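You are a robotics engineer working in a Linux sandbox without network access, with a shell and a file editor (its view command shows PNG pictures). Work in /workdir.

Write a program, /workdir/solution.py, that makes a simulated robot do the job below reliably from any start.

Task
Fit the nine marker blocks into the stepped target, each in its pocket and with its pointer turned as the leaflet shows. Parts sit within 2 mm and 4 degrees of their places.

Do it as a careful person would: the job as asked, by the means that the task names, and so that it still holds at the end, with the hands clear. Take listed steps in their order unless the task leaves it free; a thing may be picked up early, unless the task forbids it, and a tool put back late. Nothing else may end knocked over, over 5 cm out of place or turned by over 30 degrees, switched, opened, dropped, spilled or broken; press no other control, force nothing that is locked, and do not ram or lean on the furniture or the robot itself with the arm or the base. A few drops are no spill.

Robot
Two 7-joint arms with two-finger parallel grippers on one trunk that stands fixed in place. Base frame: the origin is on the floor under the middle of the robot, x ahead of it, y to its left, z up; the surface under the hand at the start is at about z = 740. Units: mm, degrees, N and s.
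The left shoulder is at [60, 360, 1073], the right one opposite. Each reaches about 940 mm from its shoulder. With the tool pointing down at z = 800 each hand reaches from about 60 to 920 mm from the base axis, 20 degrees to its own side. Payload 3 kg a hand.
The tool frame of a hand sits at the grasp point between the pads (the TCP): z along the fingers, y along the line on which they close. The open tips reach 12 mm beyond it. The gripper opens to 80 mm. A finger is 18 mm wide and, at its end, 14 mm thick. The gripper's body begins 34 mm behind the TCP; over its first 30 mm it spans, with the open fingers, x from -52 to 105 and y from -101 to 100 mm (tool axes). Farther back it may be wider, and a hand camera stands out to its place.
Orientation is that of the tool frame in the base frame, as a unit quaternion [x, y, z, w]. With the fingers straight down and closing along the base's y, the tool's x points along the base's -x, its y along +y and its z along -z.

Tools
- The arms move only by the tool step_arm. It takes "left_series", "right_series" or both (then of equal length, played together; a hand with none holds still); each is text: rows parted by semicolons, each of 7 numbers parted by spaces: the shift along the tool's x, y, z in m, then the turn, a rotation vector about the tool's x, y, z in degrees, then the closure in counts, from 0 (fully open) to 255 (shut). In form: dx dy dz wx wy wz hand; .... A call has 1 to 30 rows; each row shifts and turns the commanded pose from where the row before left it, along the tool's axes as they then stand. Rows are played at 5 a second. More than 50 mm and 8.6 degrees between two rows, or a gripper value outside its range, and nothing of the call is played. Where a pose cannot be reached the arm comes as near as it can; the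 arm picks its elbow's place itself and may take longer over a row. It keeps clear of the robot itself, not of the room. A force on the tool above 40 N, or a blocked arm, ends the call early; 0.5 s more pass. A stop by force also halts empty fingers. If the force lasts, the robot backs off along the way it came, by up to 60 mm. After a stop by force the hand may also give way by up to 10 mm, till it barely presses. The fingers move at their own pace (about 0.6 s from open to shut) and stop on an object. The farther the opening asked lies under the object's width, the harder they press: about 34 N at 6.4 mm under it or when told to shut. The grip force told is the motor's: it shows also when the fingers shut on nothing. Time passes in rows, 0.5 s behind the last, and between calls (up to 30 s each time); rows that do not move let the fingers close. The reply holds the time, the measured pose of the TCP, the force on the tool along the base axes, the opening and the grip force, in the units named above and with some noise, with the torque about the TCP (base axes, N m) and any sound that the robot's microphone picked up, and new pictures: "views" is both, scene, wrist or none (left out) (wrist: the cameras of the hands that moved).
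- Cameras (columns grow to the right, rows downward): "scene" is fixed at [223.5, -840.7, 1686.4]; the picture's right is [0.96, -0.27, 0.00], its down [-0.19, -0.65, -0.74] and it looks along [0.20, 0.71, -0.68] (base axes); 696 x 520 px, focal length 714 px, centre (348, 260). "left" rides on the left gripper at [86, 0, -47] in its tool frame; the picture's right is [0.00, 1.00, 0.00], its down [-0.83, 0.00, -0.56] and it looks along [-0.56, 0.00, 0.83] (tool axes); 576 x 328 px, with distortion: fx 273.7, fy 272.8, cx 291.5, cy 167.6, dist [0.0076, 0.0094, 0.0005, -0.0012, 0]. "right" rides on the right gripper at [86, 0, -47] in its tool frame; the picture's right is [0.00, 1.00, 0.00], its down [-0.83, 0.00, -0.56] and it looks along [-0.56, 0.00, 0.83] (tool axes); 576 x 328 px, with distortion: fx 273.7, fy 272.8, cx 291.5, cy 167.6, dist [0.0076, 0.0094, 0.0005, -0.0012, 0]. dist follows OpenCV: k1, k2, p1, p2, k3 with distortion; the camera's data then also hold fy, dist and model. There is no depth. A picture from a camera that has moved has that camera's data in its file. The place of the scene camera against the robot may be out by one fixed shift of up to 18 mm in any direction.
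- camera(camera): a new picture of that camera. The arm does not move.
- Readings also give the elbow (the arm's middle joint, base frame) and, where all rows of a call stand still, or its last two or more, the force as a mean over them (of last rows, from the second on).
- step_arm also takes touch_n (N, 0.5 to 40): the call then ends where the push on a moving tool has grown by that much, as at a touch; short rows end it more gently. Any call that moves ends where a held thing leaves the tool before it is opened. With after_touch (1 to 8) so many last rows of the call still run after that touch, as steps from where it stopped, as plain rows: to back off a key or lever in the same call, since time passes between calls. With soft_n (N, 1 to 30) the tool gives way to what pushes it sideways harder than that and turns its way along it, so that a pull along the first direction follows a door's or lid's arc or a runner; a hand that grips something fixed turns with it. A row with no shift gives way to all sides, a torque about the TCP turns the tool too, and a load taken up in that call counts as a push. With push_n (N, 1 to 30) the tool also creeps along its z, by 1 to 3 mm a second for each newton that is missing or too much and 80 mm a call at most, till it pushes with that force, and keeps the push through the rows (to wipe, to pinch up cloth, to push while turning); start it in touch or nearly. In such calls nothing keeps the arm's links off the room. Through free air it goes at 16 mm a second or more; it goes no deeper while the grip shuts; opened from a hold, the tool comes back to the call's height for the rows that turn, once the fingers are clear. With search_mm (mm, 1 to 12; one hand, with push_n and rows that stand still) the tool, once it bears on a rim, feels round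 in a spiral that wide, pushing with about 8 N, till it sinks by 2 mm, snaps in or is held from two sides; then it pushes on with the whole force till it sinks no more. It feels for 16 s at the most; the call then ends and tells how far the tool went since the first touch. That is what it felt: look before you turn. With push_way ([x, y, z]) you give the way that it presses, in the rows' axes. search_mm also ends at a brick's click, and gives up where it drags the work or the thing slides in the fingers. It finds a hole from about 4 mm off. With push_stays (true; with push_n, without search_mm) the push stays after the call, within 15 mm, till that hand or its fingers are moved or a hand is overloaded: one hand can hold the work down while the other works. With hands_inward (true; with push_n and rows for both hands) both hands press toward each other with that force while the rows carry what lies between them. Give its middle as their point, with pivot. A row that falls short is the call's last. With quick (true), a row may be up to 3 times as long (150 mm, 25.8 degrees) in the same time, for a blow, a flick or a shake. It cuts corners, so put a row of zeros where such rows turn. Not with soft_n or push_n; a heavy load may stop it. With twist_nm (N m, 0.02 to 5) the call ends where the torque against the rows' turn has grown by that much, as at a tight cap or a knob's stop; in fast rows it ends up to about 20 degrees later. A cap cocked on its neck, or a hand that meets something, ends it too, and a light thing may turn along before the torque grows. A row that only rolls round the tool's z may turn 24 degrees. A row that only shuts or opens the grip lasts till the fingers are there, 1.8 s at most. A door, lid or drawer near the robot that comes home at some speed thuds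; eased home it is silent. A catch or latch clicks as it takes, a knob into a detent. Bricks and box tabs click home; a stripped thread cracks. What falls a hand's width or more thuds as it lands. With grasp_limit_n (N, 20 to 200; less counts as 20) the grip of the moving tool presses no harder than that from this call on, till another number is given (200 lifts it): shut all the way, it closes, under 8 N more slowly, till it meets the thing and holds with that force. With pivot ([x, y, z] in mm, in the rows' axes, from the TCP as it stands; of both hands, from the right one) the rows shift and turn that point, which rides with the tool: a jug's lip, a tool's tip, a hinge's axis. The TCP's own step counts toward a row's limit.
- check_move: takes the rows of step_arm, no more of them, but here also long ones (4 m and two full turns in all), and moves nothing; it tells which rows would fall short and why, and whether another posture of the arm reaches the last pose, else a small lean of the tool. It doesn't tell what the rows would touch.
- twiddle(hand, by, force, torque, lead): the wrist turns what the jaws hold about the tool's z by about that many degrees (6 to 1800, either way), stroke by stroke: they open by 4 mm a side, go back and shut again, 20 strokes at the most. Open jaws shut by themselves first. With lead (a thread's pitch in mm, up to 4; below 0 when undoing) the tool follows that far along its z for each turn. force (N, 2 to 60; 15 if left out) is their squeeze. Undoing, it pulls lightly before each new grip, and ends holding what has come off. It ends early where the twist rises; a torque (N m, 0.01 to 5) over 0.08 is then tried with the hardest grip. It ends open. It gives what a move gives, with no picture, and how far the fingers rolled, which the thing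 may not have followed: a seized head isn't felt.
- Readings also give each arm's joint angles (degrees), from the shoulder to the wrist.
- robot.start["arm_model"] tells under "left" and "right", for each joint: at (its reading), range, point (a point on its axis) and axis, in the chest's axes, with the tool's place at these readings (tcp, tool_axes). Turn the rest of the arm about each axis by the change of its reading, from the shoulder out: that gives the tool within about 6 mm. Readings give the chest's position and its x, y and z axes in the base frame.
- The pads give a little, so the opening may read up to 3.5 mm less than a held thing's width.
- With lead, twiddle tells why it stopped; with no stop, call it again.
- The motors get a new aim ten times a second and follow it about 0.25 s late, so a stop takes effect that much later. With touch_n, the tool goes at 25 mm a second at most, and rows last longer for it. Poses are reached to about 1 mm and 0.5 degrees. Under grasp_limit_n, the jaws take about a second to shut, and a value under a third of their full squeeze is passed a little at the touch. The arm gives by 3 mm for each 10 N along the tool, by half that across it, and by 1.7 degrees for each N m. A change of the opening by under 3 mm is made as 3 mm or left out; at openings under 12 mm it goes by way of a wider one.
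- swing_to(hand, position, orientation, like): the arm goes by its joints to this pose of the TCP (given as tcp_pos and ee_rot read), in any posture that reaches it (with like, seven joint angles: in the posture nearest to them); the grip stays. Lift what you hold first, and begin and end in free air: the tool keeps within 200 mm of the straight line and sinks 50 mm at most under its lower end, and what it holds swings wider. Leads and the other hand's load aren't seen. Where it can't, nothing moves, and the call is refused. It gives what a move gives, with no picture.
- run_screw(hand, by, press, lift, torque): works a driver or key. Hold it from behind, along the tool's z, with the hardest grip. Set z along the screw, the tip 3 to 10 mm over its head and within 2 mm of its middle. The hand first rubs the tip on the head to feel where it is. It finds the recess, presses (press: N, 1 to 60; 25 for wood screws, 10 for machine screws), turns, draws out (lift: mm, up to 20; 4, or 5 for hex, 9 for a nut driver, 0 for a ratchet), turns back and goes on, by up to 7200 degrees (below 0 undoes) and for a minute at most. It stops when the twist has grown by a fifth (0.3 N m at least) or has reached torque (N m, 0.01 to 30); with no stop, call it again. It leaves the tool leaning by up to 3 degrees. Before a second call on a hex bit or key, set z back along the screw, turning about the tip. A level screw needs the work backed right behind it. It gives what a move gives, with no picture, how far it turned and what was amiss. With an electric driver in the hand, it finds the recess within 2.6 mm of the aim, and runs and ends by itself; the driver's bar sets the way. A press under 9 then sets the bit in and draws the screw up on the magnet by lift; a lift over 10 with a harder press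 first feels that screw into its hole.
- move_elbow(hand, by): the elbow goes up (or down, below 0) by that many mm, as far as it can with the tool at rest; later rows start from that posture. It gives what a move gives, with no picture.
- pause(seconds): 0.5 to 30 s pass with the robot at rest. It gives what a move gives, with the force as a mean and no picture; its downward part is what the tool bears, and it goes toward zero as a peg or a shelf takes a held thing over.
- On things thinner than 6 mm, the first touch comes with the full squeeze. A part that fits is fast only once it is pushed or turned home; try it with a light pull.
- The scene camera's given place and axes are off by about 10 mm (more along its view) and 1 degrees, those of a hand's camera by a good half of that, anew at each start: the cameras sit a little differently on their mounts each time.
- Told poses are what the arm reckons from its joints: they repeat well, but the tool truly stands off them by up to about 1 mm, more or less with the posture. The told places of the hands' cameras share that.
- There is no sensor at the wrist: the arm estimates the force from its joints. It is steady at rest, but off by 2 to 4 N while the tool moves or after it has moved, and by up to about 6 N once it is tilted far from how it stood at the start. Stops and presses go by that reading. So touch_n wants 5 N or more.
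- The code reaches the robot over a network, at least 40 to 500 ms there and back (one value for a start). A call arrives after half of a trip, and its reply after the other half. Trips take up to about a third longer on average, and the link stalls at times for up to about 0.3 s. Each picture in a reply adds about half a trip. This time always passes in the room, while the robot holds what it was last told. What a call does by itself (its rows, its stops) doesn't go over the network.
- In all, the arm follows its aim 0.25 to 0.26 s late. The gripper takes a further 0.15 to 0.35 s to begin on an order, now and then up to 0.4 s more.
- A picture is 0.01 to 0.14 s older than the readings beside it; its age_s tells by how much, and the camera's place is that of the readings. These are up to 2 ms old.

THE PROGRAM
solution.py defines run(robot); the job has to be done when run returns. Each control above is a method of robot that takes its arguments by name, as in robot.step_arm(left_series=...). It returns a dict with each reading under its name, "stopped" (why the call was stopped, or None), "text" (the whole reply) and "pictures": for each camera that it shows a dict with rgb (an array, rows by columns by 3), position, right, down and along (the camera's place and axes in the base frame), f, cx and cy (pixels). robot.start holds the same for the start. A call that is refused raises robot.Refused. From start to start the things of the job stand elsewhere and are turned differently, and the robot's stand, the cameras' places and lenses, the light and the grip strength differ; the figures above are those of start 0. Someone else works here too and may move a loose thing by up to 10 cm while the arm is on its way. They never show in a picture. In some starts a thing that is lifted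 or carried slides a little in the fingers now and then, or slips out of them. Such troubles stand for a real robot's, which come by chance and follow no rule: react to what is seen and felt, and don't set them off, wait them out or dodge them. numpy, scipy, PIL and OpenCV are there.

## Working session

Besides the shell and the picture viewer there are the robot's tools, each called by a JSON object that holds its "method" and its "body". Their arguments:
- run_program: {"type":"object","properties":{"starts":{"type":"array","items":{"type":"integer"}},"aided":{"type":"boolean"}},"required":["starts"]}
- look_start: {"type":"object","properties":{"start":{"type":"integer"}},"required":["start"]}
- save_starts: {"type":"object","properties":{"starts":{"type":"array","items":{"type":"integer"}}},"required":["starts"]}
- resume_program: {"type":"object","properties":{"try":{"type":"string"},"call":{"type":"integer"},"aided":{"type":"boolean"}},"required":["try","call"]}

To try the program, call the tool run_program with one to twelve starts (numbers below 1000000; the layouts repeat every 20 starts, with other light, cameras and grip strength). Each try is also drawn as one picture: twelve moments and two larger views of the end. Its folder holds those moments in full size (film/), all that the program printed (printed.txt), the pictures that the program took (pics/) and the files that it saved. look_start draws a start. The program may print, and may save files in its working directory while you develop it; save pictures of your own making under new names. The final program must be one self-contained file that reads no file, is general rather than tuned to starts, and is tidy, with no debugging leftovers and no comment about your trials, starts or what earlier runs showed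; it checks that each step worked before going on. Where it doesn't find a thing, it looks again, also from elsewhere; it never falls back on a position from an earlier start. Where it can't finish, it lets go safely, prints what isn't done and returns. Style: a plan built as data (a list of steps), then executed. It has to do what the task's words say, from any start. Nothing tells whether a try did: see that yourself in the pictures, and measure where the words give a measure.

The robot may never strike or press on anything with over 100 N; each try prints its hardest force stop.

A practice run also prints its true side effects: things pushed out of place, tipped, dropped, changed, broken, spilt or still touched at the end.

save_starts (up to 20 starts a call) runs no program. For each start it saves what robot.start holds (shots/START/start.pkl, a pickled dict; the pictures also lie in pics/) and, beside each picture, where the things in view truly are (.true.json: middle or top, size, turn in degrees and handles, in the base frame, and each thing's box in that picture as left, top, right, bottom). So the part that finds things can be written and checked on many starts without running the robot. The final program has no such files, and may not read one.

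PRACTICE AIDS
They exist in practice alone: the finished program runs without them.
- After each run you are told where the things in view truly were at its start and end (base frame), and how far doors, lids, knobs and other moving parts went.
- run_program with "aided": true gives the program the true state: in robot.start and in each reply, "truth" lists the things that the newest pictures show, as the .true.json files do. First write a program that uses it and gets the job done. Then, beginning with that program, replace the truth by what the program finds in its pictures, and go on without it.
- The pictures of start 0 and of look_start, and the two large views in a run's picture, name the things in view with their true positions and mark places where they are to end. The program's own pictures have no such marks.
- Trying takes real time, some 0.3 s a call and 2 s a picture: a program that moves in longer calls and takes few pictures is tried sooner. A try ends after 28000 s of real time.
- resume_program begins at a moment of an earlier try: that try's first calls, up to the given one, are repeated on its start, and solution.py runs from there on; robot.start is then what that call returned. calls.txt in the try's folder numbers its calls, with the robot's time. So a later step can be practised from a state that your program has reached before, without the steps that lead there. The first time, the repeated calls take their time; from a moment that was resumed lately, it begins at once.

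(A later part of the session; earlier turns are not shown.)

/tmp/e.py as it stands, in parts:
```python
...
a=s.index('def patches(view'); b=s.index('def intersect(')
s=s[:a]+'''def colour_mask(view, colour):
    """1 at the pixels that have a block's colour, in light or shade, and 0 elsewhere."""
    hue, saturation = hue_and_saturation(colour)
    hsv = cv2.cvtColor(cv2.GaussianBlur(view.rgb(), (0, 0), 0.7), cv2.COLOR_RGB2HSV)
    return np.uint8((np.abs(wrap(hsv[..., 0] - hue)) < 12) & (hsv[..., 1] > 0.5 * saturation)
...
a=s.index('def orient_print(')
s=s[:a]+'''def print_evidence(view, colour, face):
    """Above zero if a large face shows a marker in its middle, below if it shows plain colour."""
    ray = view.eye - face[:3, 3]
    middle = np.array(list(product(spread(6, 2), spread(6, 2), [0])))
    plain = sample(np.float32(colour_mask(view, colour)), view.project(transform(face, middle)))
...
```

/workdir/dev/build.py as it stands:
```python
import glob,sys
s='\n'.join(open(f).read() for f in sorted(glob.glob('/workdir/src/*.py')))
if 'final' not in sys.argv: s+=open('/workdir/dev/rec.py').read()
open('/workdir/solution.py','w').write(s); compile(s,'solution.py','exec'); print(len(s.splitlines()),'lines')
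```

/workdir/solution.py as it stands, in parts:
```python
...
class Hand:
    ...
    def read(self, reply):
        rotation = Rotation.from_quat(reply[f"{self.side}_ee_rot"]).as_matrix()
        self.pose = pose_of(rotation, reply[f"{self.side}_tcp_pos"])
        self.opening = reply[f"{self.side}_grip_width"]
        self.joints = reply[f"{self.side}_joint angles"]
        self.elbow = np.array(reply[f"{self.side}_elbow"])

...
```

```bash
cd /workdir && rm -f dev/DROPS && python dev/sumup.py 015 2>&1 | cut -c1-170 | grep -v TESTDROP | grep -v "test drop" | tail -90; python dev/build.py final; python -m pyflakes solution.py 2>&1 | head
```

```text
== 015_start218 elbow 9 swing 3 moves 19 aside 4
    62   102 EXAMINE teal [584 -66 764] [573.3 -64.1 815.4 99.7 17.4] [([570.0, -66.0, 803.0], 8.0, 17)]
   102   172 EXAMINE red [548 -319 764] NO []
   113   189 EXAMINE red [581 4 764] [570.3 4.8 807.6 -90.1 0.1] []
   127   228     SEARCH [-0.9 0.6 -6.7] []
   159   278 EXAMINE brown [518 -49 764] [509.2 -48.3 800.9 96.4 0.3] [([509.0, -48.0, 789.0], 7.0, 0)]
   204   348   STOP stopped in row 12 (left hand): the held thing left the tool; the commanded pose is now the measured one
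   220   370 EXAMINE yellow [351 110 764] [350.6 112.7 739.8 -78.3 176.2] [([350.0, 112.0, 752.0], 13.0, 180)]
   252   422 EXAMINE yellow [337 113 764] [347.2 106.7 760.2 -146.3 89.6] [([336.0, 113.0, 760.0], -119.0, 90)]
   255   430   observe 0 yellow UNSURE
   313   521 EXAMINE purple [354 -140 764] [356.4 -141.2 737.8 17.0 178.6] [([356.0, -141.0, 752.0], -163.0, 180)]
   347   581 EXAMINE purple [331 -170 764] [343.6 -169.6 759.2 139.4 89.0] [([331.0, -170.0, 760.0], 1.0, 90)]
   352   592   observe 0 purple UNSURE
   404   674 EXAMINE orange [354 147 764] [353.9 146.9 764.5 -136.4 0.9] []
   447   733 EXAMINE green [466 66 764] [462.5 66.0 784.6 89.5 1.1] [([462.0, 66.0, 773.0], 0.0, 0)]
   held: least support 0.00, most slide 5.8 mm 1.7 deg; target: least support calib 0.91 insert 0.87, most shift 0.9 spot ['0.80']
   end: most off 0.0 mm 1 deg
== 015_start222 elbow 3 swing 1 moves 21 aside 4
    63   116 EXAMINE teal [671 -63 764] [665.1 -61.9 816.8 71.6 21.9] [([661.0, -65.0, 805.0], -23.0, 22)]
    99   182 EXAMINE red [651 -320 764] NO [([670.0, 1.0, 801.0], 179.0, 16)]
   109   201 EXAMINE red [683 2 764] [669.8 3.9 812.9 -90.4 15.7] [([670.0, 1.0, 801.0], 179.0, 16)]
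   145   268   STOP stopped in row 2 (left hand): it sank and bears again, or is held from two sides; the commanded pose is now the measured one
   145   268     SEARCH [-0.2 0.4 -6.7] ['stopped in row 2 (left hand): it sank and bears again, or is held from two sides; the commanded pose is now the
   174   313 EXAMINE brown [608 -53 764] [600.9 -53.7 801.1 98.5 0.4] [([601.0, -54.0, 789.0], 8.0, 0)]
   207   374   STOP stopped in row 2 (left hand): it sank and bears again, or is held from two sides; the commanded pose is now the measured one
   207   374     SEARCH [-0.2 0.5 -6.9] ['stopped in row 2 (left hand): it sank and bears again, or is held from two sides; the commanded pose is now the
   235   418 EXAMINE yellow [634 -26 764] [621.3 -29.2 812.9 -80.0 25.7] [([622.0, -24.0, 801.0], -173.0, 26)]
   296   526 EXAMINE purple [469 -80 764] [469.1 -90.7 759.7 -72.9 90.4] [([468.0, -79.0, 760.0], 140.0, 90)]
   299   531   observe 2 purple UNSURE
   348   618 EXAMINE orange [432 57 764] [432.4 57.5 764.4 90.7 0.3] []
   407   716 EXAMINE green [412 -22 764] [418.2 -13.8 757.2 139.9 88.4] [([409.0, -23.0, 760.0], 140.0, 90)]
   411   729   observe 0 green UNSURE
   held: least support 0.00, most slide 1.8 mm 1.3 deg; target: least support calib 0.90 insert 0.79, most shift 1.1 spot ['0.81']
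   end: most off 1.4 mm 1 deg
== 015_start226 elbow 4 swing 2 moves 21 aside 5
    63   110 EXAMINE teal [535 68 764] [524.2 65.8 806.9 82.0 37.2] [([531.0, 63.0, 797.0], 1.0, 37)]
    99   172 EXAMINE red [552 -220 764] NO []
   109   188 EXAMINE red [581 105 764] [569.7 105.1 807.6 -89.6 0.2] []
   195   331 EXAMINE blue [357 146 764] [357.3 145.9 764.2 150.5 0.4] []
   237   385 EXAMINE yellow [462 175 764] [459.3 172.2 785.1 -113.7 0.2] [([459.0, 172.0, 773.0], 156.0, 0)]
   281   458 EXAMINE purple [393 47 764] [379.8 49.5 761.0 -8.2 89.3] [([392.0, 47.0, 760.0], 78.0, 90)]
   308   515 PRINT fit the purple block: the purple block is not in the fingers
   317   527 EXAMINE purple [363 117 764] [365.6 119.7 764.4 -32.2 0.6] []
   359   584 EXAMINE orange [454 148 764] [450.4 147.2 784.7 -13.7 1.0] [([451.0, 147.0, 773.0], -104.0, 0)]
   406   667 EXAMINE green [347 -47 764] [349.4 -48.9 736.9 -46.5 177.5] [([349.0, -48.0, 752.0], 44.0, 180)]
   436   725 EXAMINE green [342 -33 764] [336.6 -44.4 757.1 150.5 90.7] [([342.0, -34.0, 760.0], -30.0, 90)]
   440   734   observe 2 green UNSURE
   held: least support 0.00, most slide 2.7 mm 1.0 deg; target: least support calib 0.91 insert 0.76, most shift 0.7 spot ['0.70']
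   end: most off 1.0 mm 0 deg
== 015_start7 elbow 6 swing 2 moves 24 aside 7
    47    87   STOP stopped in row 9 (left hand): the held thing left the tool; the commanded pose is now the measured one
    56   103 EXAMINE teal [544 -156 764] [546.3 -155.1 764.2 117.7 0.3] []
    82   146   STOP stopped in row 3 (left hand): the held thing left the tool; the commanded pose is now the measured one
    82   146 PRINT fit the red block: the left hand did not arrive: stopped in row 3 (left hand): the held thing left the tool; the commanded pose is now
    90   155 EXAMINE red [434 -118 764] [435.1 -118.6 764.4 -53.1 0.8] []
   109   186 EXAMINE red [601 -320 764] NO []
   119   204 EXAMINE red [631 5 764] [620.2 4.3 808.1 -90.1 0.1] []
   162   274 EXAMINE brown [551 -60 764] [557.4 -58.7 801.0 92.7 0.6] [([558.0, -59.0, 789.0], 2.0, 0)]
   223   372 EXAMINE yellow [452 -86 764] [453.2 -87.8 739.4 -7.6 176.9] [([452.0, -87.0, 752.0], 82.0, 180)]
   250   417 EXAMINE yellow [394 -72 764] [386.8 -61.4 761.5 -26.9 89.5] [([393.0, -71.0, 760.0], 30.0, 90)]
   256   435   observe 1 yellow UNSURE
   283   484   STOP stopped in row 4 (left hand): the held thing left the tool; the commanded pose is now the measured one
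   283   484 PRINT fit the yellow block: the left hand did not arrive: stopped in row 4 (left hand): the held thing left the tool; the commanded pose is 
   291   495 EXAMINE yellow [404 -49 764] [406.5 -49.7 764.5 136.7 0.7] []
   336   573 EXAMINE purple [434 58 764] [422.6 59.9 757.1 -96.5 92.1] [([434.0, 59.0, 760.0], -177.0, 90)]
   340   584   observe 4 purple UNSURE
   347   596   STOP stopped in row 9 (right hand): the held thing left the tool; the commanded pose is now the measured one
   347   596 PRINT fit the purple block: the right hand did not arrive: stopped in row 9 (right hand): the held thing left the tool; the commanded pose i
   361   616 EXAMINE purple [417 72 764] [419.6 83.8 759.2 167.9 90.4] [([417.0, 72.0, 760.0], -169.0, 90)]
   364   624   observe 0 purple UNSURE
   387   671   STOP stopped in row 3 (left hand): the held thing left the tool; the commanded pose is now the measured one
   387   671 PRINT fit the purple block: the left hand did not arrive: stopped in row 3 (left hand): the held thing left the tool; the commanded pose is 
   396   687 EXAMINE purple [388 54 764] [389.9 54.1 764.3 54.8 0.5] []
   440   761 EXAMINE orange [456 172 764] [458.2 174.5 737.4 35.5 177.1] [([458.0, 174.0, 752.0], -144.0, 180)]
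   470   823 EXAMINE orange [460 218 764] [447.8 218.3 761.5 88.4 88.4] [([461.0, 218.0, 760.0], -160.0, 90)]
   474   831   observe 1 orange UNSURE
   481   843   STOP stopped in row 13 (right hand): the held thing left the tool; the commanded pose is now the measured one
   481   843 PRINT fit the orange block: the right hand did not arrive: stopped in row 13 (right hand): the held thing left the tool; the commanded pose 
   495   861 EXAMINE orange [458 231 764] [452.5 240.7 761.1 80.0 90.2] [([459.0, 231.0, 760.0], 117.0, 90)]
   499   873   observe 1 orange UNSURE
   553   966 EXAMINE green [509 75 764] [508.3 74.4 776.2 89.9 0.1] []
   held: least support 0.00, most slide 4.7 mm 4.8 deg; target: least support calib 0.88 insert 0.85, most shift 0.6 spot ['0.84']
   end: most off 1.0 mm 0 deg
1612 lines
python3.13: No module named pyflakes
```

View /workdir/runs/015_start7/film.png

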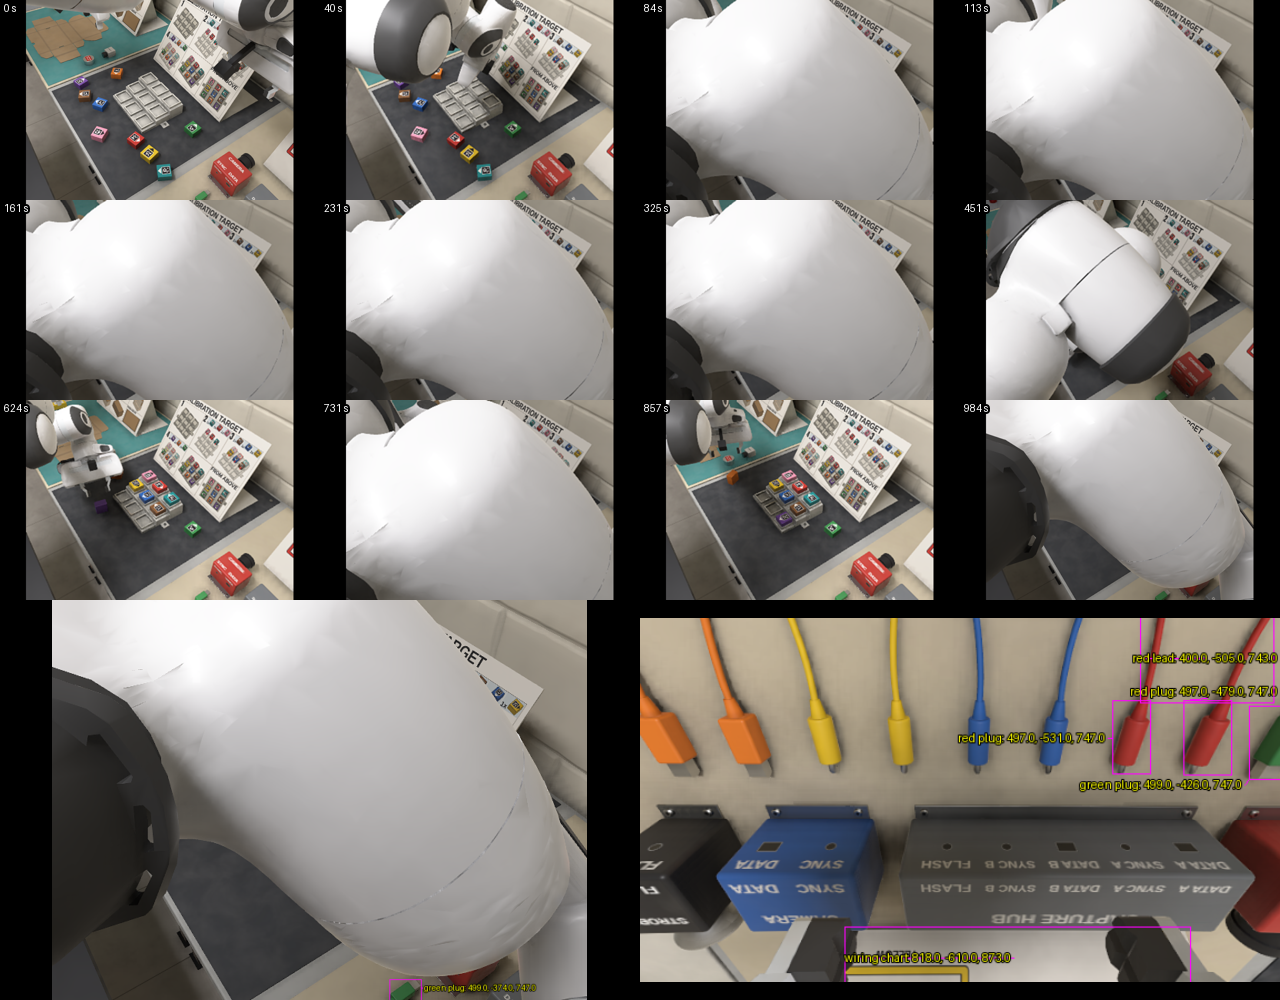

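```bash
cd /workdir; python - <<'E'
import ast,re,collections
src=open('solution.py').read(); t=ast.parse(src)
names=collections.Counter()
for n in ast.walk(t):
    if isinstance(n,ast.Name) and isinstance(n.ctx,ast.Load): names[n.id]+=1
    if isinstance(n,ast.Attribute) and isinstance(n.ctx,ast.Load): names[n.attr]+=1
defs=[]
for n in ast.walk(t):
    if isinstance(n,(ast.FunctionDef,ast.ClassDef)): defs.append(n.name)
    if isinstance(n,ast.Name) and isinstance(n.ctx,ast.Store): defs.append(n.id)
    if isinstance(n,ast.Attribute) and isinstance(n.ctx,ast.Store): defs.append(n.attr)
    if isinstance(n,ast.alias): defs.append(n.asname or n.name)
print('unused',sorted({d for d in defs if not names[d]}))
for f in ast.walk(t):
    if isinstance(f,ast.FunctionDef):
        loads={n.id for n in ast.walk(f) if isinstance(n,ast.Name) and isinstance(n.ctx,ast.Load)}
        st={n.id for n in ast.walk(f) if isinstance(n,ast.Name) and isinstance(n.ctx,ast.Store)}|{a.arg for a in f.args.args}
        u=st-loads-{'_','self'}
        if u: print(f.name,u)
print('open' in re.findall(r'\bopen\b(?=\()',src), 'truth' in src, max(map(len,src.splitlines())))
print([l for l in src.splitlines() if 'print(' in l])
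E
```

```text
unused ['_', '__init__']
False False 100
['            print(f"{task.name}: {trouble}")', '    print("Not done: " + "; ".join(undone) if undone else "All nine blocks are in their pockets.")']
```

```bash
cd /workdir && cp solution.py dev/final_v1.py && md5sum solution.py && tail -5 solution.py
```

```text
171c97ac407fcad3f006ed612961e4c9  solution.py
        if not carry_out(job, task) and task.essential:
            break
    undone = [] if carry_out(job, finish) else [finish.name]
    undone += [f"fit the {colour} block" for colour in LEAFLET if not job.bench.is_seated(colour)]
    print("Not done: " + "; ".join(undone) if undone else "All nine blocks are in their pockets.")
```

{"method": "run_program", "body": {"starts": [300,302,304,305,306,308,309,311,313,315,318,319]}}

```text
start 300: the program ran to its end; ended at 349 s after 214 calls; force stops 0; side effects: none; picture: runs/016_start300/film.png
truly, at the start (base frame, mm): marker block middle [598.0, -151.0, 752.0], turned 137.0 degrees; marker block middle [524.0, 250.0, 752.0], turned 127.0 degrees; marker block middle [444.0, 227.0, 752.0], turned 1.0 degrees; marker block middle [367.0, 32.0, 752.0], turned -115.0 degrees; marker block middle [359.0, 120.0, 752.0], turned 139.0 degrees; marker block middle [596.0, 325.0, 752.0], turned -135.0 degrees; marker block middle [411.0, -182.0, 752.0], turned -3.0 degrees; marker block middle [319.0, 196.0, 752.0], turned -42.0 degrees; marker block middle [294.0, 47.0, 752.0], turned -126.0 degrees; leaflet middle [762.0, 52.0, 873.0], turned -84.0 degrees; pocket camera middle [535.0, 397.0, 754.0], turned -86.0 degrees; marker tin middle [444.0, 397.0, 752.0], turned -95.0 degrees
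truly, at the end (base frame, mm): marker block middle [458.0, 125.0, 764.0], turned 0.0 degrees; marker block middle [458.0, 55.0, 764.0], turned -90.0 degrees; marker block middle [458.0, -15.0, 764.0], turned 90.0 degrees; marker block middle [514.0, 126.0, 780.0], turned -180.0 degrees; marker block middle [514.0, 56.0, 780.0], turned 90.0 degrees; marker block middle [514.0, -15.0, 780.0], turned 0.0 degrees; marker block middle [570.0, 125.0, 796.0], turned -90.0 degrees; marker block middle [570.0, 56.0, 796.0], turned 180.0 degrees; marker block middle [570.0, -14.0, 796.0], turned 0.0 degrees; brown mailer back wall middle [465.0, 665.0, 741.0], turned to -0.0 degrees (shut 90.0, open 0.0); brown mailer lid middle [541.0, 665.0, 741.0], turned to -0.0 degrees (shut 90.0, open 0.0); brown mailer right lid wing middle [542.0, 559.0, 741.0], turned to 0.0 degrees (shut 90.0, open 0.0); brown mailer right back ear middle [463.0, 550.0, 741.0], turned to 0.0 degrees (shut 90.0, open 0.0); brown mailer middle [388.0, 665.0, 741.0], turned -90.0 degrees; brown mailer tuck flap middle [613.0, 665.0, 741.0], turned to -0.0 degrees (shut 90.0, open 0.0); brown mailer left lid wing middle [542.0, 772.0, 741.0], turned to 0.0 degrees (shut 90.0, open 0.0)
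truly, parts that move: brown mailer back wall turns from 90 (shut) to 0 (open) degrees: -0 at the start, -0 to -0 on the way, -0 at the end; brown mailer lid turns from 90 (shut) to 0 (open) degrees: -0 at the start, -0 to -0 on the way, -0 at the end; brown mailer right lid wing turns from 90 (shut) to 0 (open) degrees: 0 at the start, 0 to 0 on the way, 0 at the end; brown mailer right back ear turns from 90 (shut) to 0 (open) degrees: 0 at the start, 0 to 0 on the way, 0 at the end; brown mailer tuck flap turns from 90 (shut) to 0 (open) degrees: -0 at the start, -0 to -0 on the way, -0 at the end; brown mailer left lid wing turns from 90 (shut) to 0 (open) degrees: 0 at the start, 0 to 0 on the way, 0 at the end; brown mailer right inner wall turns from 90 (shut) to 0 (open) degrees: 0 at the start, 0 to 0 on the way, 0 at the end; brown mailer right wall top turns from 90 (shut) to 0 (open) degrees: -0 at the start, -0 to -0 on the way, -0 at the end
All nine blocks are in their pockets.

start 302: the program ran to its end; ended at 416 s after 222 calls; force stops 0; side effects: none; picture: runs/016_start302/film.png
truly, at the start (base frame, mm): marker block middle [828.0, -239.0, 752.0], turned -120.0 degrees; marker block middle [467.0, 98.0, 752.0], turned 76.0 degrees; marker block middle [408.0, 3.0, 752.0], turned -90.0 degrees; marker block middle [628.0, -171.0, 752.0], turned -97.0 degrees; marker block middle [489.0, 219.0, 752.0], turned -59.0 degrees; marker block middle [566.0, 238.0, 752.0], turned -5.0 degrees; marker block middle [479.0, -95.0, 752.0], turned -123.0 degrees; marker block middle [389.0, 167.0, 752.0], turned -113.0 degrees; marker block middle [516.0, -244.0, 752.0], turned -142.0 degrees; green plug middle [549.0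, -374.0, 747.0], turned -90.0 degrees; pocket camera middle [635.0, 346.0, 754.0], turned -86.0 degrees; green plug middle [549.0, -426.0, 747.0], turned -90.0 degrees; green lead middle [449.0, -400.0, 743.0]; marker tin middle [544.0, 347.0, 752.0], turned -95.0 degrees; red plug middle [547.0, -479.0, 747.0], turned -90.0 degrees; leaflet middle [852.0, 38.0, 873.0], turned -92.0 degrees
truly, at the end (base frame, mm): marker block middle [558.0, 75.0, 764.0], turned 0.0 degrees; marker block middle [558.0, 5.0, 764.0], turned -90.0 degrees; marker block middle [558.0, -64.0, 764.0], turned 90.0 degrees; marker block middle [614.0, 75.0, 780.0], turned 180.0 degrees; marker block middle [614.0, 5.0, 780.0], turned 90.0 degrees; marker block middle [614.0, -65.0, 780.0], turned 0.0 degrees; marker block middle [670.0, 75.0, 796.0], turned -90.0 degrees; marker block middle [670.0, 5.0, 796.0], turned 180.0 degrees; marker block middle [670.0, -65.0, 796.0], turned 0.0 degrees; red plug middle [547.0, -531.0, 747.0], turned -90.0 degrees; red lead middle [449.0, -505.0, 743.0]; red plug middle [547.0, -479.0, 747.0], turned -90.0 degrees; green plug middle [549.0, -426.0, 747.0], turned -90.0 degrees; green lead middle [449.0, -400.0, 743.0]; green plug middle [549.0, -374.0, 747.0], turned -90.0 degrees; wiring chart middle [868.0, -610.0, 873.0], turned -90.0 degrees
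truly, parts that move: brown mailer back wall turns from 90 (shut) to 0 (open) degrees: -0 at the start, -0 to -0 on the way, -0 at the end; brown mailer lid turns from 90 (shut) to 0 (open) degrees: -0 at the start, -0 to -0 on the way, -0 at the end; brown mailer right outer wall turns from 90 (shut) to 0 (open) degrees: -0 at the start, -0 to -0 on the way, -0 at the end; brown mailer right back ear turns from 90 (shut) to 0 (open) degrees: 0 at the start, 0 to 0 on the way, 0 at the end; brown mailer right wall top turns from 90 (shut) to 0 (open) degrees: -0 at the start, -0 to -0 on the way, -0 at the end; brown mailer right lid wing turns from 90 (shut) to 0 (open) degrees: 0 at the start, 0 to 0 on the way, 0 at the end; brown mailer right inner wall turns from 90 (shut) to 0 (open) degrees: 0 at the start, 0 to 0 on the way, 0 at the end
All nine blocks are in their pockets.

start 304: the program ran to its end; ended at 358 s after 207 calls; force stops 0; side effects: none; picture: runs/016_start304/film.png
truly, at the start (base frame, mm): marker block middle [523.0, -148.0, 752.0], turned -159.0 degrees; marker block middle [553.0, 285.0, 752.0], turned -57.0 degrees; marker block middle [482.0, -54.0, 752.0], turned -15.0 degrees; marker block middle [375.0, -154.0, 752.0], turned -122.0 degrees; marker block middle [302.0, 258.0, 752.0], turned 63.0 degrees; marker block middle [355.0, 184.0, 752.0], turned -63.0 degrees; marker block middle [311.0, 94.0, 752.0], turned -112.0 degrees; marker block middle [390.0, 332.0, 752.0], turned -79.0 degrees; marker block middle [575.0, -82.0, 752.0], turned -2.0 degrees; pocket camera middle [535.0, 447.0, 754.0], turned -86.0 degrees; leaflet middle [755.0, 122.0, 873.0], turned -91.0 degrees; marker tin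 middle [444.0, 447.0, 752.0], turned -95.0 degrees; green plug middle [449.0, -274.0, 747.0], turned -90.0 degrees; green plug middle [449.0, -326.0, 747.0], turned -90.0 degrees; wiring chart middle [768.0, -510.0, 873.0], turned -90.0 degrees; red plug middle [447.0, -379.0, 747.0], turned -90.0 degrees
truly, at the end (base frame, mm): marker block middle [458.0, 175.0, 764.0], turned 0.0 degrees; marker block middle [458.0, 105.0, 764.0], turned -90.0 degrees; marker block middle [458.0, 35.0, 764.0], turned 90.0 degrees; marker block middle [514.0, 175.0, 780.0], turned -180.0 degrees; marker block middle [514.0, 105.0, 780.0], turned 90.0 degrees; marker block middle [514.0, 36.0, 780.0], turned 0.0 degrees; marker block middle [570.0, 175.0, 796.0], turned -90.0 degrees; marker block middle [570.0, 106.0, 796.0], turned 180.0 degrees; marker block middle [570.0, 36.0, 796.0], turned 0.0 degrees; pocket camera middle [535.0, 447.0, 754.0], turned -86.0 degrees; marker tin middle [444.0, 447.0, 752.0], turned -95.0 degrees; red plug middle [447.0, -431.0, 747.0], turned -90.0 degrees; wiring chart middle [768.0, -510.0, 873.0], turned -90.0 degrees; red plug middle [447.0, -379.0, 747.0], turned -90.0 degrees; red lead middle [350.0, -405.0, 743.0]; green plug middle [449.0, -326.0, 747.0], turned -90.0 degrees
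truly, parts that move: brown mailer right lid wing turns from 90 (shut) to 0 (open) degrees: 0 at the start, 0 to 0 on the way, 0 at the end; brown mailer right back ear turns from 90 (shut) to 0 (open) degrees: 0 at the start, 0 to 0 on the way, 0 at the end; brown mailer back wall turns from 90 (shut) to 0 (open) degrees: -0 at the start, -0 to -0 on the way, -0 at the end; brown mailer lid turns from 90 (shut) to 0 (open) degrees: -0 at the start, -0 to -0 on the way, -0 at the end; brown mailer right outer wall turns from 90 (shut) to 0 (open) degrees: -0 at the start, -0 to -0 on the way, -0 at the end; brown mailer tuck flap turns from 90 (shut) to 0 (open) degrees: -0 at the start, -0 to -0 on the way, -0 at the end; brown mailer right wall top turns from 90 (shut) to 0 (open) degrees: -0 at the start, -0 to -0 on the way, -0 at the end
All nine blocks are in their pockets.

start 305: the program ran to its end; ended at 393 s after 236 calls; force stops 0; side effects: none; picture: runs/016_start305/film.png
truly, at the start (base frame, mm): marker block middle [788.0, -188.0, 752.0], turned 65.0 degrees; marker block middle [796.0, 171.0, 752.0], turned 73.0 degrees; marker block middle [529.0, 218.0, 752.0], turned -38.0 degrees; marker block middle [617.0, -167.0, 752.0], turned -50.0 degrees; marker block middle [495.0, 38.0, 752.0], turned -68.0 degrees; marker block middle [780.0, 243.0, 752.0], turned 5.0 degrees; marker block middle [533.0, -144.0, 752.0], turned 87.0 degrees; marker block middle [706.0, 216.0, 752.0], turned -122.0 degrees; marker block middle [718.0, -193.0, 752.0], turned -94.0 degrees; marker tin middle [644.0, 347.0, 752.0], turned -95.0 degrees; pocket camera middle [735.0, 346.0, 754.0], turned -86.0 degrees; brown mailer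 right inner wall middle [588.0, 437.0, 741.0], turned to 0.0 degrees (shut 90.0, open 0.0); green lead middle [549.0, -400.0, 743.0]; green plug middle [649.0, -374.0, 747.0], turned -90.0 degrees; brown mailer right wall top middle [588.0, 465.0, 741.0], turned to -0.0 degrees (shut 90.0, open 0.0); green plug middle [649.0, -426.0, 747.0], turned -90.0 degrees
truly, at the end (base frame, mm): marker block middle [658.0, 75.0, 764.0], turned 0.0 degrees; marker block middle [658.0, 5.0, 764.0], turned -90.0 degrees; marker block middle [658.0, -65.0, 764.0], turned 90.0 degrees; marker block middle [714.0, 75.0, 780.0], turned 180.0 degrees; marker block middle [714.0, 5.0, 780.0], turned 90.0 degrees; marker block middle [714.0, -65.0, 780.0], turned 0.0 degrees; marker block middle [770.0, 75.0, 796.0], turned -90.0 degrees; marker block middle [770.0, 5.0, 796.0], turned 179.0 degrees; marker block middle [770.0, -65.0, 796.0], turned 0.0 degrees; brown mailer front wall middle [511.0, 615.0, 741.0], turned to 0.0 degrees (shut 90.0, open 0.0); brown mailer middle [588.0, 615.0, 741.0], turned -90.0 degrees; brown mailer left front ear middle [513.0, 730.0, 741.0], turned to -0.0 degrees (shut 90.0, open 0.0); brown mailer left outer wall middle [588.0, 737.0, 741.0], turned to -0.0 degrees (shut 90.0, open 0.0); brown mailer right front ear middle [513.0, 500.0, 741.0], turned to -0.0 degrees (shut 90.0, open 0.0); red lead middle [549.0, -505.0, 743.0]; brown mailer left wall top middle [588.0, 765.0, 741.0], turned to -0.0 degrees (shut 90.0, open 0.0)
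truly, parts that move: brown mailer right inner wall turns from 90 (shut) to 0 (open) degrees: 0 at the start, 0 to 0 on the way, 0 at the end; brown mailer right wall top turns from 90 (shut) to 0 (open) degrees: -0 at the start, -0 to -0 on the way, -0 at the end; brown mailer front wall turns from 90 (shut) to 0 (open) degrees: 0 at the start, 0 to 0 on the way, 0 at the end; brown mailer left front ear turns from 90 (shut) to 0 (open) degrees: -0 at the start, -0 to -0 on the way, -0 at the end; brown mailer left outer wall turns from 90 (shut) to 0 (open) degrees: -0 at the start, -0 to -0 on the way, -0 at the end; brown mailer right front ear turns from 90 (shut) to 0 (open) degrees: -0 at the start, -0 to -0 on the way, -0 at the end; brown mailer back wall turns from 90 (shut) to 0 (open) degrees: -0 at the start, -0 to -0 on the way, -0 at the end; brown mailer right outer wall turns from 90 (shut) to 0 (open) degrees: -0 at the start, -0 to -0 on the way, -0 at the end
All nine blocks are in their pockets.

start 306: the program ran to its end; ended at 521 s after 245 calls; force stops 0; side effects: none; picture: runs/016_start306/film.png
truly, at the start (base frame, mm): marker block middle [338.0, -123.0, 752.0], turned -110.0 degrees; marker block middle [431.0, 249.0, 752.0], turned -138.0 degrees; marker block middle [543.0, -134.0, 752.0], turned 3.0 degrees; marker block middle [373.0, 49.0, 752.0], turned -87.0 degrees; marker block middle [357.0, 219.0, 752.0], turned 161.0 degrees; marker block middle [572.0, 274.0, 752.0], turned 180.0 degrees; marker block middle [442.0, -69.0, 752.0], turned -11.0 degrees; marker block middle [356.0, 151.0, 752.0], turned 73.0 degrees; marker block middle [330.0, -30.0, 752.0], turned -124.0 degrees;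 green plug middle [449.0, -274.0, 747.0], turned -90.0 degrees; green plug middle [449.0, -326.0, 747.0], turned -90.0 degrees; leaflet middle [716.0, 23.0, 873.0], turned -91.0 degrees; green lead middle [349.0, -300.0, 743.0]; red plug middle [447.0, -379.0, 747.0], turned -90.0 degrees; pocket camera middle [535.0, 446.0, 754.0], turned -86.0 degrees; red plug middle [447.0, -431.0, 747.0], turned -90.0 degrees
truly, at the end (base frame, mm): marker block middle [458.0, 175.0, 764.0], turned 0.0 degrees; marker block middle [458.0, 105.0, 764.0], turned -90.0 degrees; marker block middle [458.0, 35.0, 764.0], turned 90.0 degrees; marker block middle [514.0, 175.0, 780.0], turned -180.0 degrees; marker block middle [514.0, 105.0, 780.0], turned 90.0 degrees; marker block middle [514.0, 35.0, 780.0], turned 0.0 degrees; marker block middle [570.0, 175.0, 796.0], turned -90.0 degrees; marker block middle [570.0, 105.0, 796.0], turned -180.0 degrees; marker block middle [570.0, 35.0, 796.0], turned 0.0 degrees; brown mailer right lid wing middle [542.0, 608.0, 741.0], turned to 0.0 degrees (shut 90.0, open 0.0); brown mailer right inner wall middle [388.0, 537.0, 741.0], turned to 0.0 degrees (shut 90.0, open 0.0); pocket camera middle [535.0, 446.0, 754.0], turned -86.0 degrees; marker tin middle [444.0, 447.0, 752.0], turned -95.0 degrees; wiring chart middle [768.0, -510.0, 873.0], turned -90.0 degrees; leaflet middle [803.0, 715.0, 873.0], turned -90.0 degrees
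truly, parts that move: brown mailer right lid wing turns from 90 (shut) to 0 (open) degrees: 0 at the start, 0 to 0 on the way, 0 at the end; brown mailer right back ear turns from 90 (shut) to 0 (open) degrees: 0 at the start, 0 to 0 on the way, 0 at the end; brown mailer back wall turns from 90 (shut) to 0 (open) degrees: -0 at the start, -0 to -0 on the way, -0 at the end; brown mailer lid turns from 90 (shut) to 0 (open) degrees: -0 at the start, -0 to -0 on the way, -0 at the end; brown mailer right outer wall turns from 90 (shut) to 0 (open) degrees: -0 at the start, -0 to -0 on the way, -0 at the end; brown mailer right wall top turns from 90 (shut) to 0 (open) degrees: -0 at the start, -0 to -0 on the way, -0 at the end; brown mailer right inner wall turns from 90 (shut) to 0 (open) degrees: 0 at the start, 0 to 0 on the way, 0 at the end; brown mailer tuck flap turns from 90 (shut) to 0 (open) degrees: -0 at the start, -0 to -0 on the way, -0 at the end
fit the blue block: the blue block is not in the fingers
All nine blocks are in their pockets.

start 308: the program ran to its end; ended at 389 s after 215 calls; force stops 0; side effects: none; picture: runs/016_start308/film.png
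truly, at the start (base frame, mm): marker block middle [557.0, -217.0, 752.0], turned -69.0 degrees; marker block middle [756.0, 125.0, 752.0], turned 45.0 degrees; marker block middle [510.0, -31.0, 752.0], turned -77.0 degrees; marker block middle [540.0, -287.0, 752.0], turned -102.0 degrees; marker block middle [478.0, 40.0, 752.0], turned -111.0 degrees; marker block middle [589.0, 125.0, 752.0], turned 107.0 degrees; marker block middle [508.0, 191.0, 752.0], turned 48.0 degrees; marker block middle [581.0, 186.0, 752.0], turned -93.0 degrees; marker block middle [460.0, -112.0, 752.0], turned 167.0 degrees; green plug middle [599.0, -424.0, 747.0], turned -90.0 degrees; green lead middle [499.0, -450.0, 743.0]; green plug middle [599.0, -476.0, 747.0], turned -90.0 degrees; marker tin middle [594.0, 297.0, 752.0], turned -95.0 degrees; pocket camera middle [685.0, 297.0, 754.0], turned -86.0 degrees; red plug middle [597.0, -529.0, 747.0], turned -90.0 degrees; red lead middle [500.0, -555.0, 743.0]
truly, at the end (base frame, mm): marker block middle [608.0, 26.0, 764.0], turned 0.0 degrees; marker block middle [608.0, -45.0, 764.0], turned -90.0 degrees; marker block middle [608.0, -115.0, 764.0], turned 90.0 degrees; marker block middle [664.0, 25.0, 780.0], turned 180.0 degrees; marker block middle [664.0, -45.0, 780.0], turned 90.0 degrees; marker block middle [664.0, -114.0, 780.0], turned 0.0 degrees; marker block middle [720.0, 25.0, 796.0], turned -90.0 degrees; marker block middle [720.0, -44.0, 796.0], turned 180.0 degrees; marker block middle [721.0, -114.0, 796.0], turned 0.0 degrees; brown mailer front wall middle [461.0, 565.0, 741.0], turned to 0.0 degrees (shut 90.0, open 0.0); brown mailer middle [538.0, 565.0, 741.0], turned -90.0 degrees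; red lead middle [500.0, -555.0, 743.0]; red plug middle [597.0, -581.0, 747.0], turned -90.0 degrees; brown mailer back wall middle [615.0, 565.0, 741.0], turned to -0.0 degrees (shut 90.0, open 0.0); red plug middle [597.0, -529.0, 747.0], turned -90.0 degrees; green plug middle [599.0, -476.0, 747.0], turned -90.0 degrees
truly, parts that move: brown mailer front wall turns from 90 (shut) to 0 (open) degrees: 0 at the start, 0 to 0 on the way, 0 at the end; brown mailer back wall turns from 90 (shut) to 0 (open) degrees: -0 at the start, -0 to -0 on the way, -0 at the end; brown mailer right front ear turns from 90 (shut) to 0 (open) degrees: -0 at the start, -0 to -0 on the way, -0 at the end; brown mailer right outer wall turns from 90 (shut) to 0 (open) degrees: -0 at the start, -0 to -0 on the way, -0 at the end; brown mailer lid turns from 90 (shut) to 0 (open) degrees: -0 at the start, -0 to -0 on the way, -0 at the end; brown mailer right back ear turns from 90 (shut) to 0 (open) degrees: 0 at the start, 0 to 0 on the way, 0 at the end; brown mailer right inner wall turns from 90 (shut) to 0 (open) degrees: 0 at the start, 0 to 0 on the way, 0 at the end; brown mailer left front ear turns from 90 (shut) to 0 (open) degrees: -0 at the start, -0 to -0 on the way, -0 at the end
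All nine blocks are in their pockets.

start 309: the program ran to its end; ended at 436 s after 219 calls; force stops 0; side effects: none; picture: runs/016_start309/film.png
truly, at the start (base frame, mm): marker block middle [366.0, -178.0, 752.0], turned -10.0 degrees; marker block middle [623.0, 242.0, 752.0], turned 78.0 degrees; marker block middle [455.0, -96.0, 752.0], turned -133.0 degrees; marker block middle [368.0, 11.0, 752.0], turned -174.0 degrees; marker block middle [350.0, 96.0, 752.0], turned -37.0 degrees; marker block middle [396.0, 287.0, 752.0], turned -43.0 degrees; marker block middle [528.0, -159.0, 752.0], turned 22.0 degrees; marker block middle [472.0, 255.0, 752.0], turned 16.0 degrees; marker block middle [444.0, -179.0, 752.0], turned 154.0 degrees; leaflet middle [804.0, 68.0, 873.0], turned -89.0 degrees; green plug middle [499.0, -324.0, 747.0], turned -90.0 degrees; green plug middle [499.0, -376.0, 747.0], turned -90.0 degrees; green lead middle [399.0, -350.0, 743.0]; red plug middle [497.0, -429.0, 747.0], turned -90.0 degrees; red plug middle [497.0, -481.0, 747.0], turned -90.0 degrees; red lead middle [400.0, -455.0, 743.0]
truly, at the end (base frame, mm): marker block middle [508.0, 126.0, 764.0], turned 0.0 degrees; marker block middle [508.0, 55.0, 764.0], turned -90.0 degrees; marker block middle [508.0, -15.0, 764.0], turned 90.0 degrees; marker block middle [564.0, 125.0, 780.0], turned 180.0 degrees; marker block middle [564.0, 56.0, 780.0], turned 90.0 degrees; marker block middle [564.0, -14.0, 780.0], turned 0.0 degrees; marker block middle [620.0, 125.0, 796.0], turned -90.0 degrees; marker block middle [620.0, 55.0, 796.0], turned -180.0 degrees; marker block middle [620.0, -15.0, 796.0], turned 0.0 degrees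; red plug middle [497.0, -481.0, 747.0], turned -90.0 degrees; red plug middle [497.0, -429.0, 747.0], turned -90.0 degrees; red lead middle [400.0, -455.0, 743.0]; green plug middle [499.0, -376.0, 747.0], turned -90.0 degrees; wiring chart middle [818.0, -560.0, 873.0], turned -90.0 degrees; green lead middle [399.0, -350.0, 743.0]; green plug middle [499.0, -324.0, 747.0], turned -90.0 degrees
truly, parts that move: brown mailer back wall turns from 90 (shut) to 0 (open) degrees: -0 at the start, -0 to -0 on the way, -0 at the end; brown mailer right back ear turns from 90 (shut) to 0 (open) degrees: 0 at the start, 0 to 0 on the way, 0 at the end; brown mailer lid turns from 90 (shut) to 0 (open) degrees: -0 at the start, -0 to -0 on the way, -0 at the end; brown mailer right outer wall turns from 90 (shut) to 0 (open) degrees: -0 at the start, -0 to -0 on the way, -0 at the end; brown mailer right lid wing turns from 90 (shut) to 0 (open) degrees: 0 at the start, 0 to 0 on the way, 0 at the end; brown mailer right wall top turns from 90 (shut) to 0 (open) degrees: -0 at the start, -0 to -0 on the way, -0 at the end; brown mailer right inner wall turns from 90 (shut) to 0 (open) degrees: 0 at the start, 0 to 0 on the way, 0 at the end; brown mailer left back ear turns from 90 (shut) to 0 (open) degrees: 0 at the start, 0 to 0 on the way, 0 at the end
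All nine blocks are in their pockets.

start 311: the program ran to its end; ended at 418 s after 256 calls; force stops 0; side effects: none; picture: runs/016_start311/film.png
truly, at the start (base frame, mm): marker block middle [431.0, -300.0, 752.0], turned 165.0 degrees; marker block middle [290.0, -163.0, 752.0], turned 89.0 degrees; marker block middle [396.0, -151.0, 752.0], turned 167.0 degrees; marker block middle [651.0, -297.0, 752.0], turned -44.0 degrees; marker block middle [511.0, 60.0, 752.0], turned 59.0 degrees; marker block middle [356.0, -70.0, 752.0], turned 109.0 degrees; marker block middle [417.0, -224.0, 752.0], turned 74.0 degrees; marker block middle [323.0, 115.0, 752.0], turned -59.0 degrees; marker block middle [340.0, -283.0, 752.0], turned -157.0 degrees; leaflet middle [751.0, -41.0, 873.0], turned -90.0 degrees; marker tin middle [444.0, 247.0, 752.0], turned -95.0 degrees; pocket camera middle [535.0, 247.0, 754.0], turned -86.0 degrees; green plug middle [449.0, -474.0, 747.0], turned -90.0 degrees; green lead middle [349.0, -500.0, 743.0]; green plug middle [449.0, -526.0, 747.0], turned -90.0 degrees; brown mailer right inner wall middle [388.0, 337.0, 741.0], turned to 0.0 degrees (shut 90.0, open 0.0)
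truly, at the end (base frame, mm): marker block middle [458.0, -25.0, 764.0], turned 0.0 degrees; marker block middle [458.0, -95.0, 764.0], turned -90.0 degrees; marker block middle [458.0, -164.0, 764.0], turned 90.0 degrees; marker block middle [514.0, -24.0, 780.0], turned -180.0 degrees; marker block middle [514.0, -94.0, 780.0], turned 90.0 degrees; marker block middle [514.0, -165.0, 780.0], turned 0.0 degrees; marker block middle [570.0, -25.0, 796.0], turned -90.0 degrees; marker block middle [570.0, -95.0, 796.0], turned -180.0 degrees; marker block middle [570.0, -165.0, 796.0], turned 0.0 degrees; red plug middle [447.0, -631.0, 747.0], turned -90.0 degrees; brown mailer left lid wing middle [542.0, 622.0, 741.0], turned to 0.0 degrees (shut 90.0, open 0.0); red plug middle [447.0, -579.0, 747.0], turned -90.0 degrees; green plug middle [449.0, -526.0, 747.0], turned -90.0 degrees; brown mailer back wall middle [465.0, 515.0, 741.0], turned to -0.0 degrees (shut 90.0, open 0.0); brown mailer lid middle [541.0, 515.0, 741.0], turned to -0.0 degrees (shut 90.0, open 0.0); red lead middle [350.0, -605.0, 743.0]
truly, parts that move: brown mailer right inner wall turns from 90 (shut) to 0 (open) degrees: 0 at the start, 0 to 0 on the way, 0 at the end; brown mailer left lid wing turns from 90 (shut) to 0 (open) degrees: 0 at the start, 0 to 0 on the way, 0 at the end; brown mailer back wall turns from 90 (shut) to 0 (open) degrees: -0 at the start, -0 to -0 on the way, -0 at the end; brown mailer lid turns from 90 (shut) to 0 (open) degrees: -0 at the start, -0 to -0 on the way, -0 at the end; brown mailer tuck flap turns from 90 (shut) to 0 (open) degrees: -0 at the start, -0 to -0 on the way, -0 at the end; brown mailer right lid wing turns from 90 (shut) to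 0 (open) degrees: 0 at the start, 0 to 0 on the way, 0 at the end; brown mailer right back ear turns from 90 (shut) to 0 (open) degrees: 0 at the start, 0 to 0 on the way, 0 at the end; brown mailer right outer wall turns from 90 (shut) to 0 (open) degrees: -0 at the start, -0 to -0 on the way, -0 at the end
All nine blocks are in their pockets.

start 313: the program ran to its end; ended at 373 s after 200 calls; force stops 0; side effects: none; picture: runs/016_start313/film.png
truly, at the start (base frame, mm): marker block middle [743.0, -143.0, 752.0], turned -29.0 degrees; marker block middle [633.0, 24.0, 752.0], turned -82.0 degrees; marker block middle [837.0, 216.0, 752.0], turned -55.0 degrees; marker block middle [568.0, -106.0, 752.0], turned -47.0 degrees; marker block middle [609.0, 230.0, 752.0], turned 104.0 degrees; marker block middle [747.0, 277.0, 752.0], turned -6.0 degrees; marker block middle [647.0, -213.0, 752.0], turned -88.0 degrees; marker block middle [585.0, 120.0, 752.0], turned -58.0 degrees; marker block middle [564.0, -218.0, 752.0], turned -119.0 degrees; green plug middle [699.0, -324.0, 747.0], turned -90.0 degrees; green lead middle [599.0, -350.0, 743.0]; green plug middle [699.0, -376.0, 747.0], turned -90.0 degrees; red plug middle [697.0, -429.0, 747.0], turned -90.0 degrees; red lead middle [600.0, -455.0, 743.0]; red plug middle [697.0, -481.0, 747.0], turned -90.0 degrees; marker tin middle [694.0, 397.0, 752.0], turned -95.0 degrees
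truly, at the end (base frame, mm): marker block middle [708.0, 126.0, 764.0], turned 0.0 degrees; marker block middle [708.0, 55.0, 764.0], turned -90.0 degrees; marker block middle [708.0, -15.0, 764.0], turned 90.0 degrees; marker block middle [764.0, 125.0, 780.0], turned -180.0 degrees; marker block middle [764.0, 55.0, 780.0], turned 90.0 degrees; marker block middle [764.0, -15.0, 780.0], turned 0.0 degrees; marker block middle [820.0, 125.0, 796.0], turned -90.0 degrees; marker block middle [820.0, 55.0, 796.0], turned 180.0 degrees; marker block middle [820.0, -15.0, 796.0], turned 0.0 degrees; red lead middle [600.0, -455.0, 743.0]; red plug middle [697.0, -481.0, 747.0], turned -90.0 degrees; red plug middle [697.0, -429.0, 747.0], turned -90.0 degrees; green lead middle [599.0, -350.0, 743.0]; green plug middle [699.0, -376.0, 747.0], turned -90.0 degrees; green plug middle [699.0, -324.0, 747.0], turned -90.0 degrees
truly, parts that move: brown mailer right outer wall turns from 90 (shut) to 0 (open) degrees: -0 at the start, -0 to -0 on the way, -0 at the end; brown mailer right wall top turns from 90 (shut) to 0 (open) degrees: -0 at the start, -0 to -0 on the way, -0 at the end; brown mailer right inner wall turns from 90 (shut) to 0 (open) degrees: 0 at the start, 0 to 0 on the way, 0 at the end; brown mailer back wall turns from 90 (shut) to 0 (open) degrees: -0 at the start, -0 to -0 on the way, -0 at the end; brown mailer right back ear turns from 90 (shut) to 0 (open) degrees: 0 at the start, 0 to 0 on the way, 0 at the end; brown mailer lid turns from 90 (shut) to 0 (open) degrees: -0 at the start, -0 to -0 on the way, -0 at the end; brown mailer right front ear turns from 90 (shut) to 0 (open) degrees: -0 at the start, -0 to -0 on the way, -0 at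 the end
All nine blocks are in their pockets.

start 315: the program ran to its end; ended at 344 s after 207 calls; force stops 0; side effects: none; picture: runs/016_start315/film.png
truly, at the start (base frame, mm): marker block middle [608.0, -125.0, 752.0], turned -72.0 degrees; marker block middle [370.0, 102.0, 752.0], turned -143.0 degrees; marker block middle [521.0, 206.0, 752.0], turned -142.0 degrees; marker block middle [401.0, 211.0, 752.0], turned 102.0 degrees; marker block middle [630.0, 219.0, 752.0], turned 130.0 degrees; marker block middle [486.0, 279.0, 752.0], turned 127.0 degrees; marker block middle [451.0, 92.0, 752.0], turned -144.0 degrees; marker block middle [366.0, 282.0, 752.0], turned 8.0 degrees; marker block middle [462.0, -135.0, 752.0], turned -41.0 degrees; green plug middle [499.0, -324.0, 747.0], turned -90.0 degrees; green plug middle [499.0, -376.0, 747.0], turned -90.0 degrees; marker tin middle [494.0, 397.0, 752.0], turned -95.0 degrees; pocket camera middle [585.0, 397.0, 754.0], turned -86.0 degrees; red plug middle [497.0, -429.0, 747.0], turned -90.0 degrees; green lead middle [399.0, -350.0, 743.0]; red plug middle [497.0, -481.0, 747.0], turned -90.0 degrees
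truly, at the end (base frame, mm): marker block middle [508.0, 126.0, 764.0], turned 0.0 degrees; marker block middle [508.0, 55.0, 764.0], turned -90.0 degrees; marker block middle [508.0, -14.0, 764.0], turned 90.0 degrees; marker block middle [564.0, 126.0, 780.0], turned -180.0 degrees; marker block middle [564.0, 55.0, 780.0], turned 90.0 degrees; marker block middle [564.0, -15.0, 780.0], turned 0.0 degrees; marker block middle [620.0, 125.0, 796.0], turned -90.0 degrees; marker block middle [620.0, 55.0, 796.0], turned -180.0 degrees; marker block middle [620.0, -14.0, 796.0], turned 0.0 degrees; brown mailer back wall middle [515.0, 665.0, 741.0], turned to -0.0 degrees (shut 90.0, open 0.0); brown mailer middle [438.0, 665.0, 741.0], turned -90.0 degrees; brown mailer right back ear middle [513.0, 550.0, 741.0], turned to 0.0 degrees (shut 90.0, open 0.0); brown mailer lid middle [591.0, 665.0, 741.0], turned to -0.0 degrees (shut 90.0, open 0.0); brown mailer right outer wall middle [438.0, 543.0, 741.0], turned to -0.0 degrees (shut 90.0, open 0.0); brown mailer right lid wing middle [592.0, 559.0, 741.0], turned to 0.0 degrees (shut 90.0, open 0.0); brown mailer right wall top middle [438.0, 515.0, 741.0], turned to -0.0 degrees (shut 90.0, open 0.0)
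truly, parts that move: brown mailer back wall turns from 90 (shut) to 0 (open) degrees: -0 at the start, -0 to -0 on the way, -0 at the end; brown mailer right back ear turns from 90 (shut) to 0 (open) degrees: 0 at the start, 0 to 0 on the way, 0 at the end; brown mailer lid turns from 90 (shut) to 0 (open) degrees: -0 at the start, -0 to -0 on the way, -0 at the end; brown mailer right outer wall turns from 90 (shut) to 0 (open) degrees: -0 at the start, -0 to -0 on the way, -0 at the end; brown mailer right lid wing turns from 90 (shut) to 0 (open) degrees: 0 at the start, 0 to 0 on the way, 0 at the end; brown mailer right wall top turns from 90 (shut) to 0 (open) degrees: -0 at the start, -0 to -0 on the way, -0 at the end; brown mailer front wall turns from 90 (shut) to 0 (open) degrees: 0 at the start, 0 to 0 on the way, 0 at the end; brown mailer right front ear turns from 90 (shut) to 0 (open) degrees: -0 at the start, -0 to -0 on the way, -0 at the end
All nine blocks are in their pockets.

start 318: the program ran to its end; ended at 399 s after 213 calls; force stops 0; side effects: none; picture: runs/016_start318/film.png
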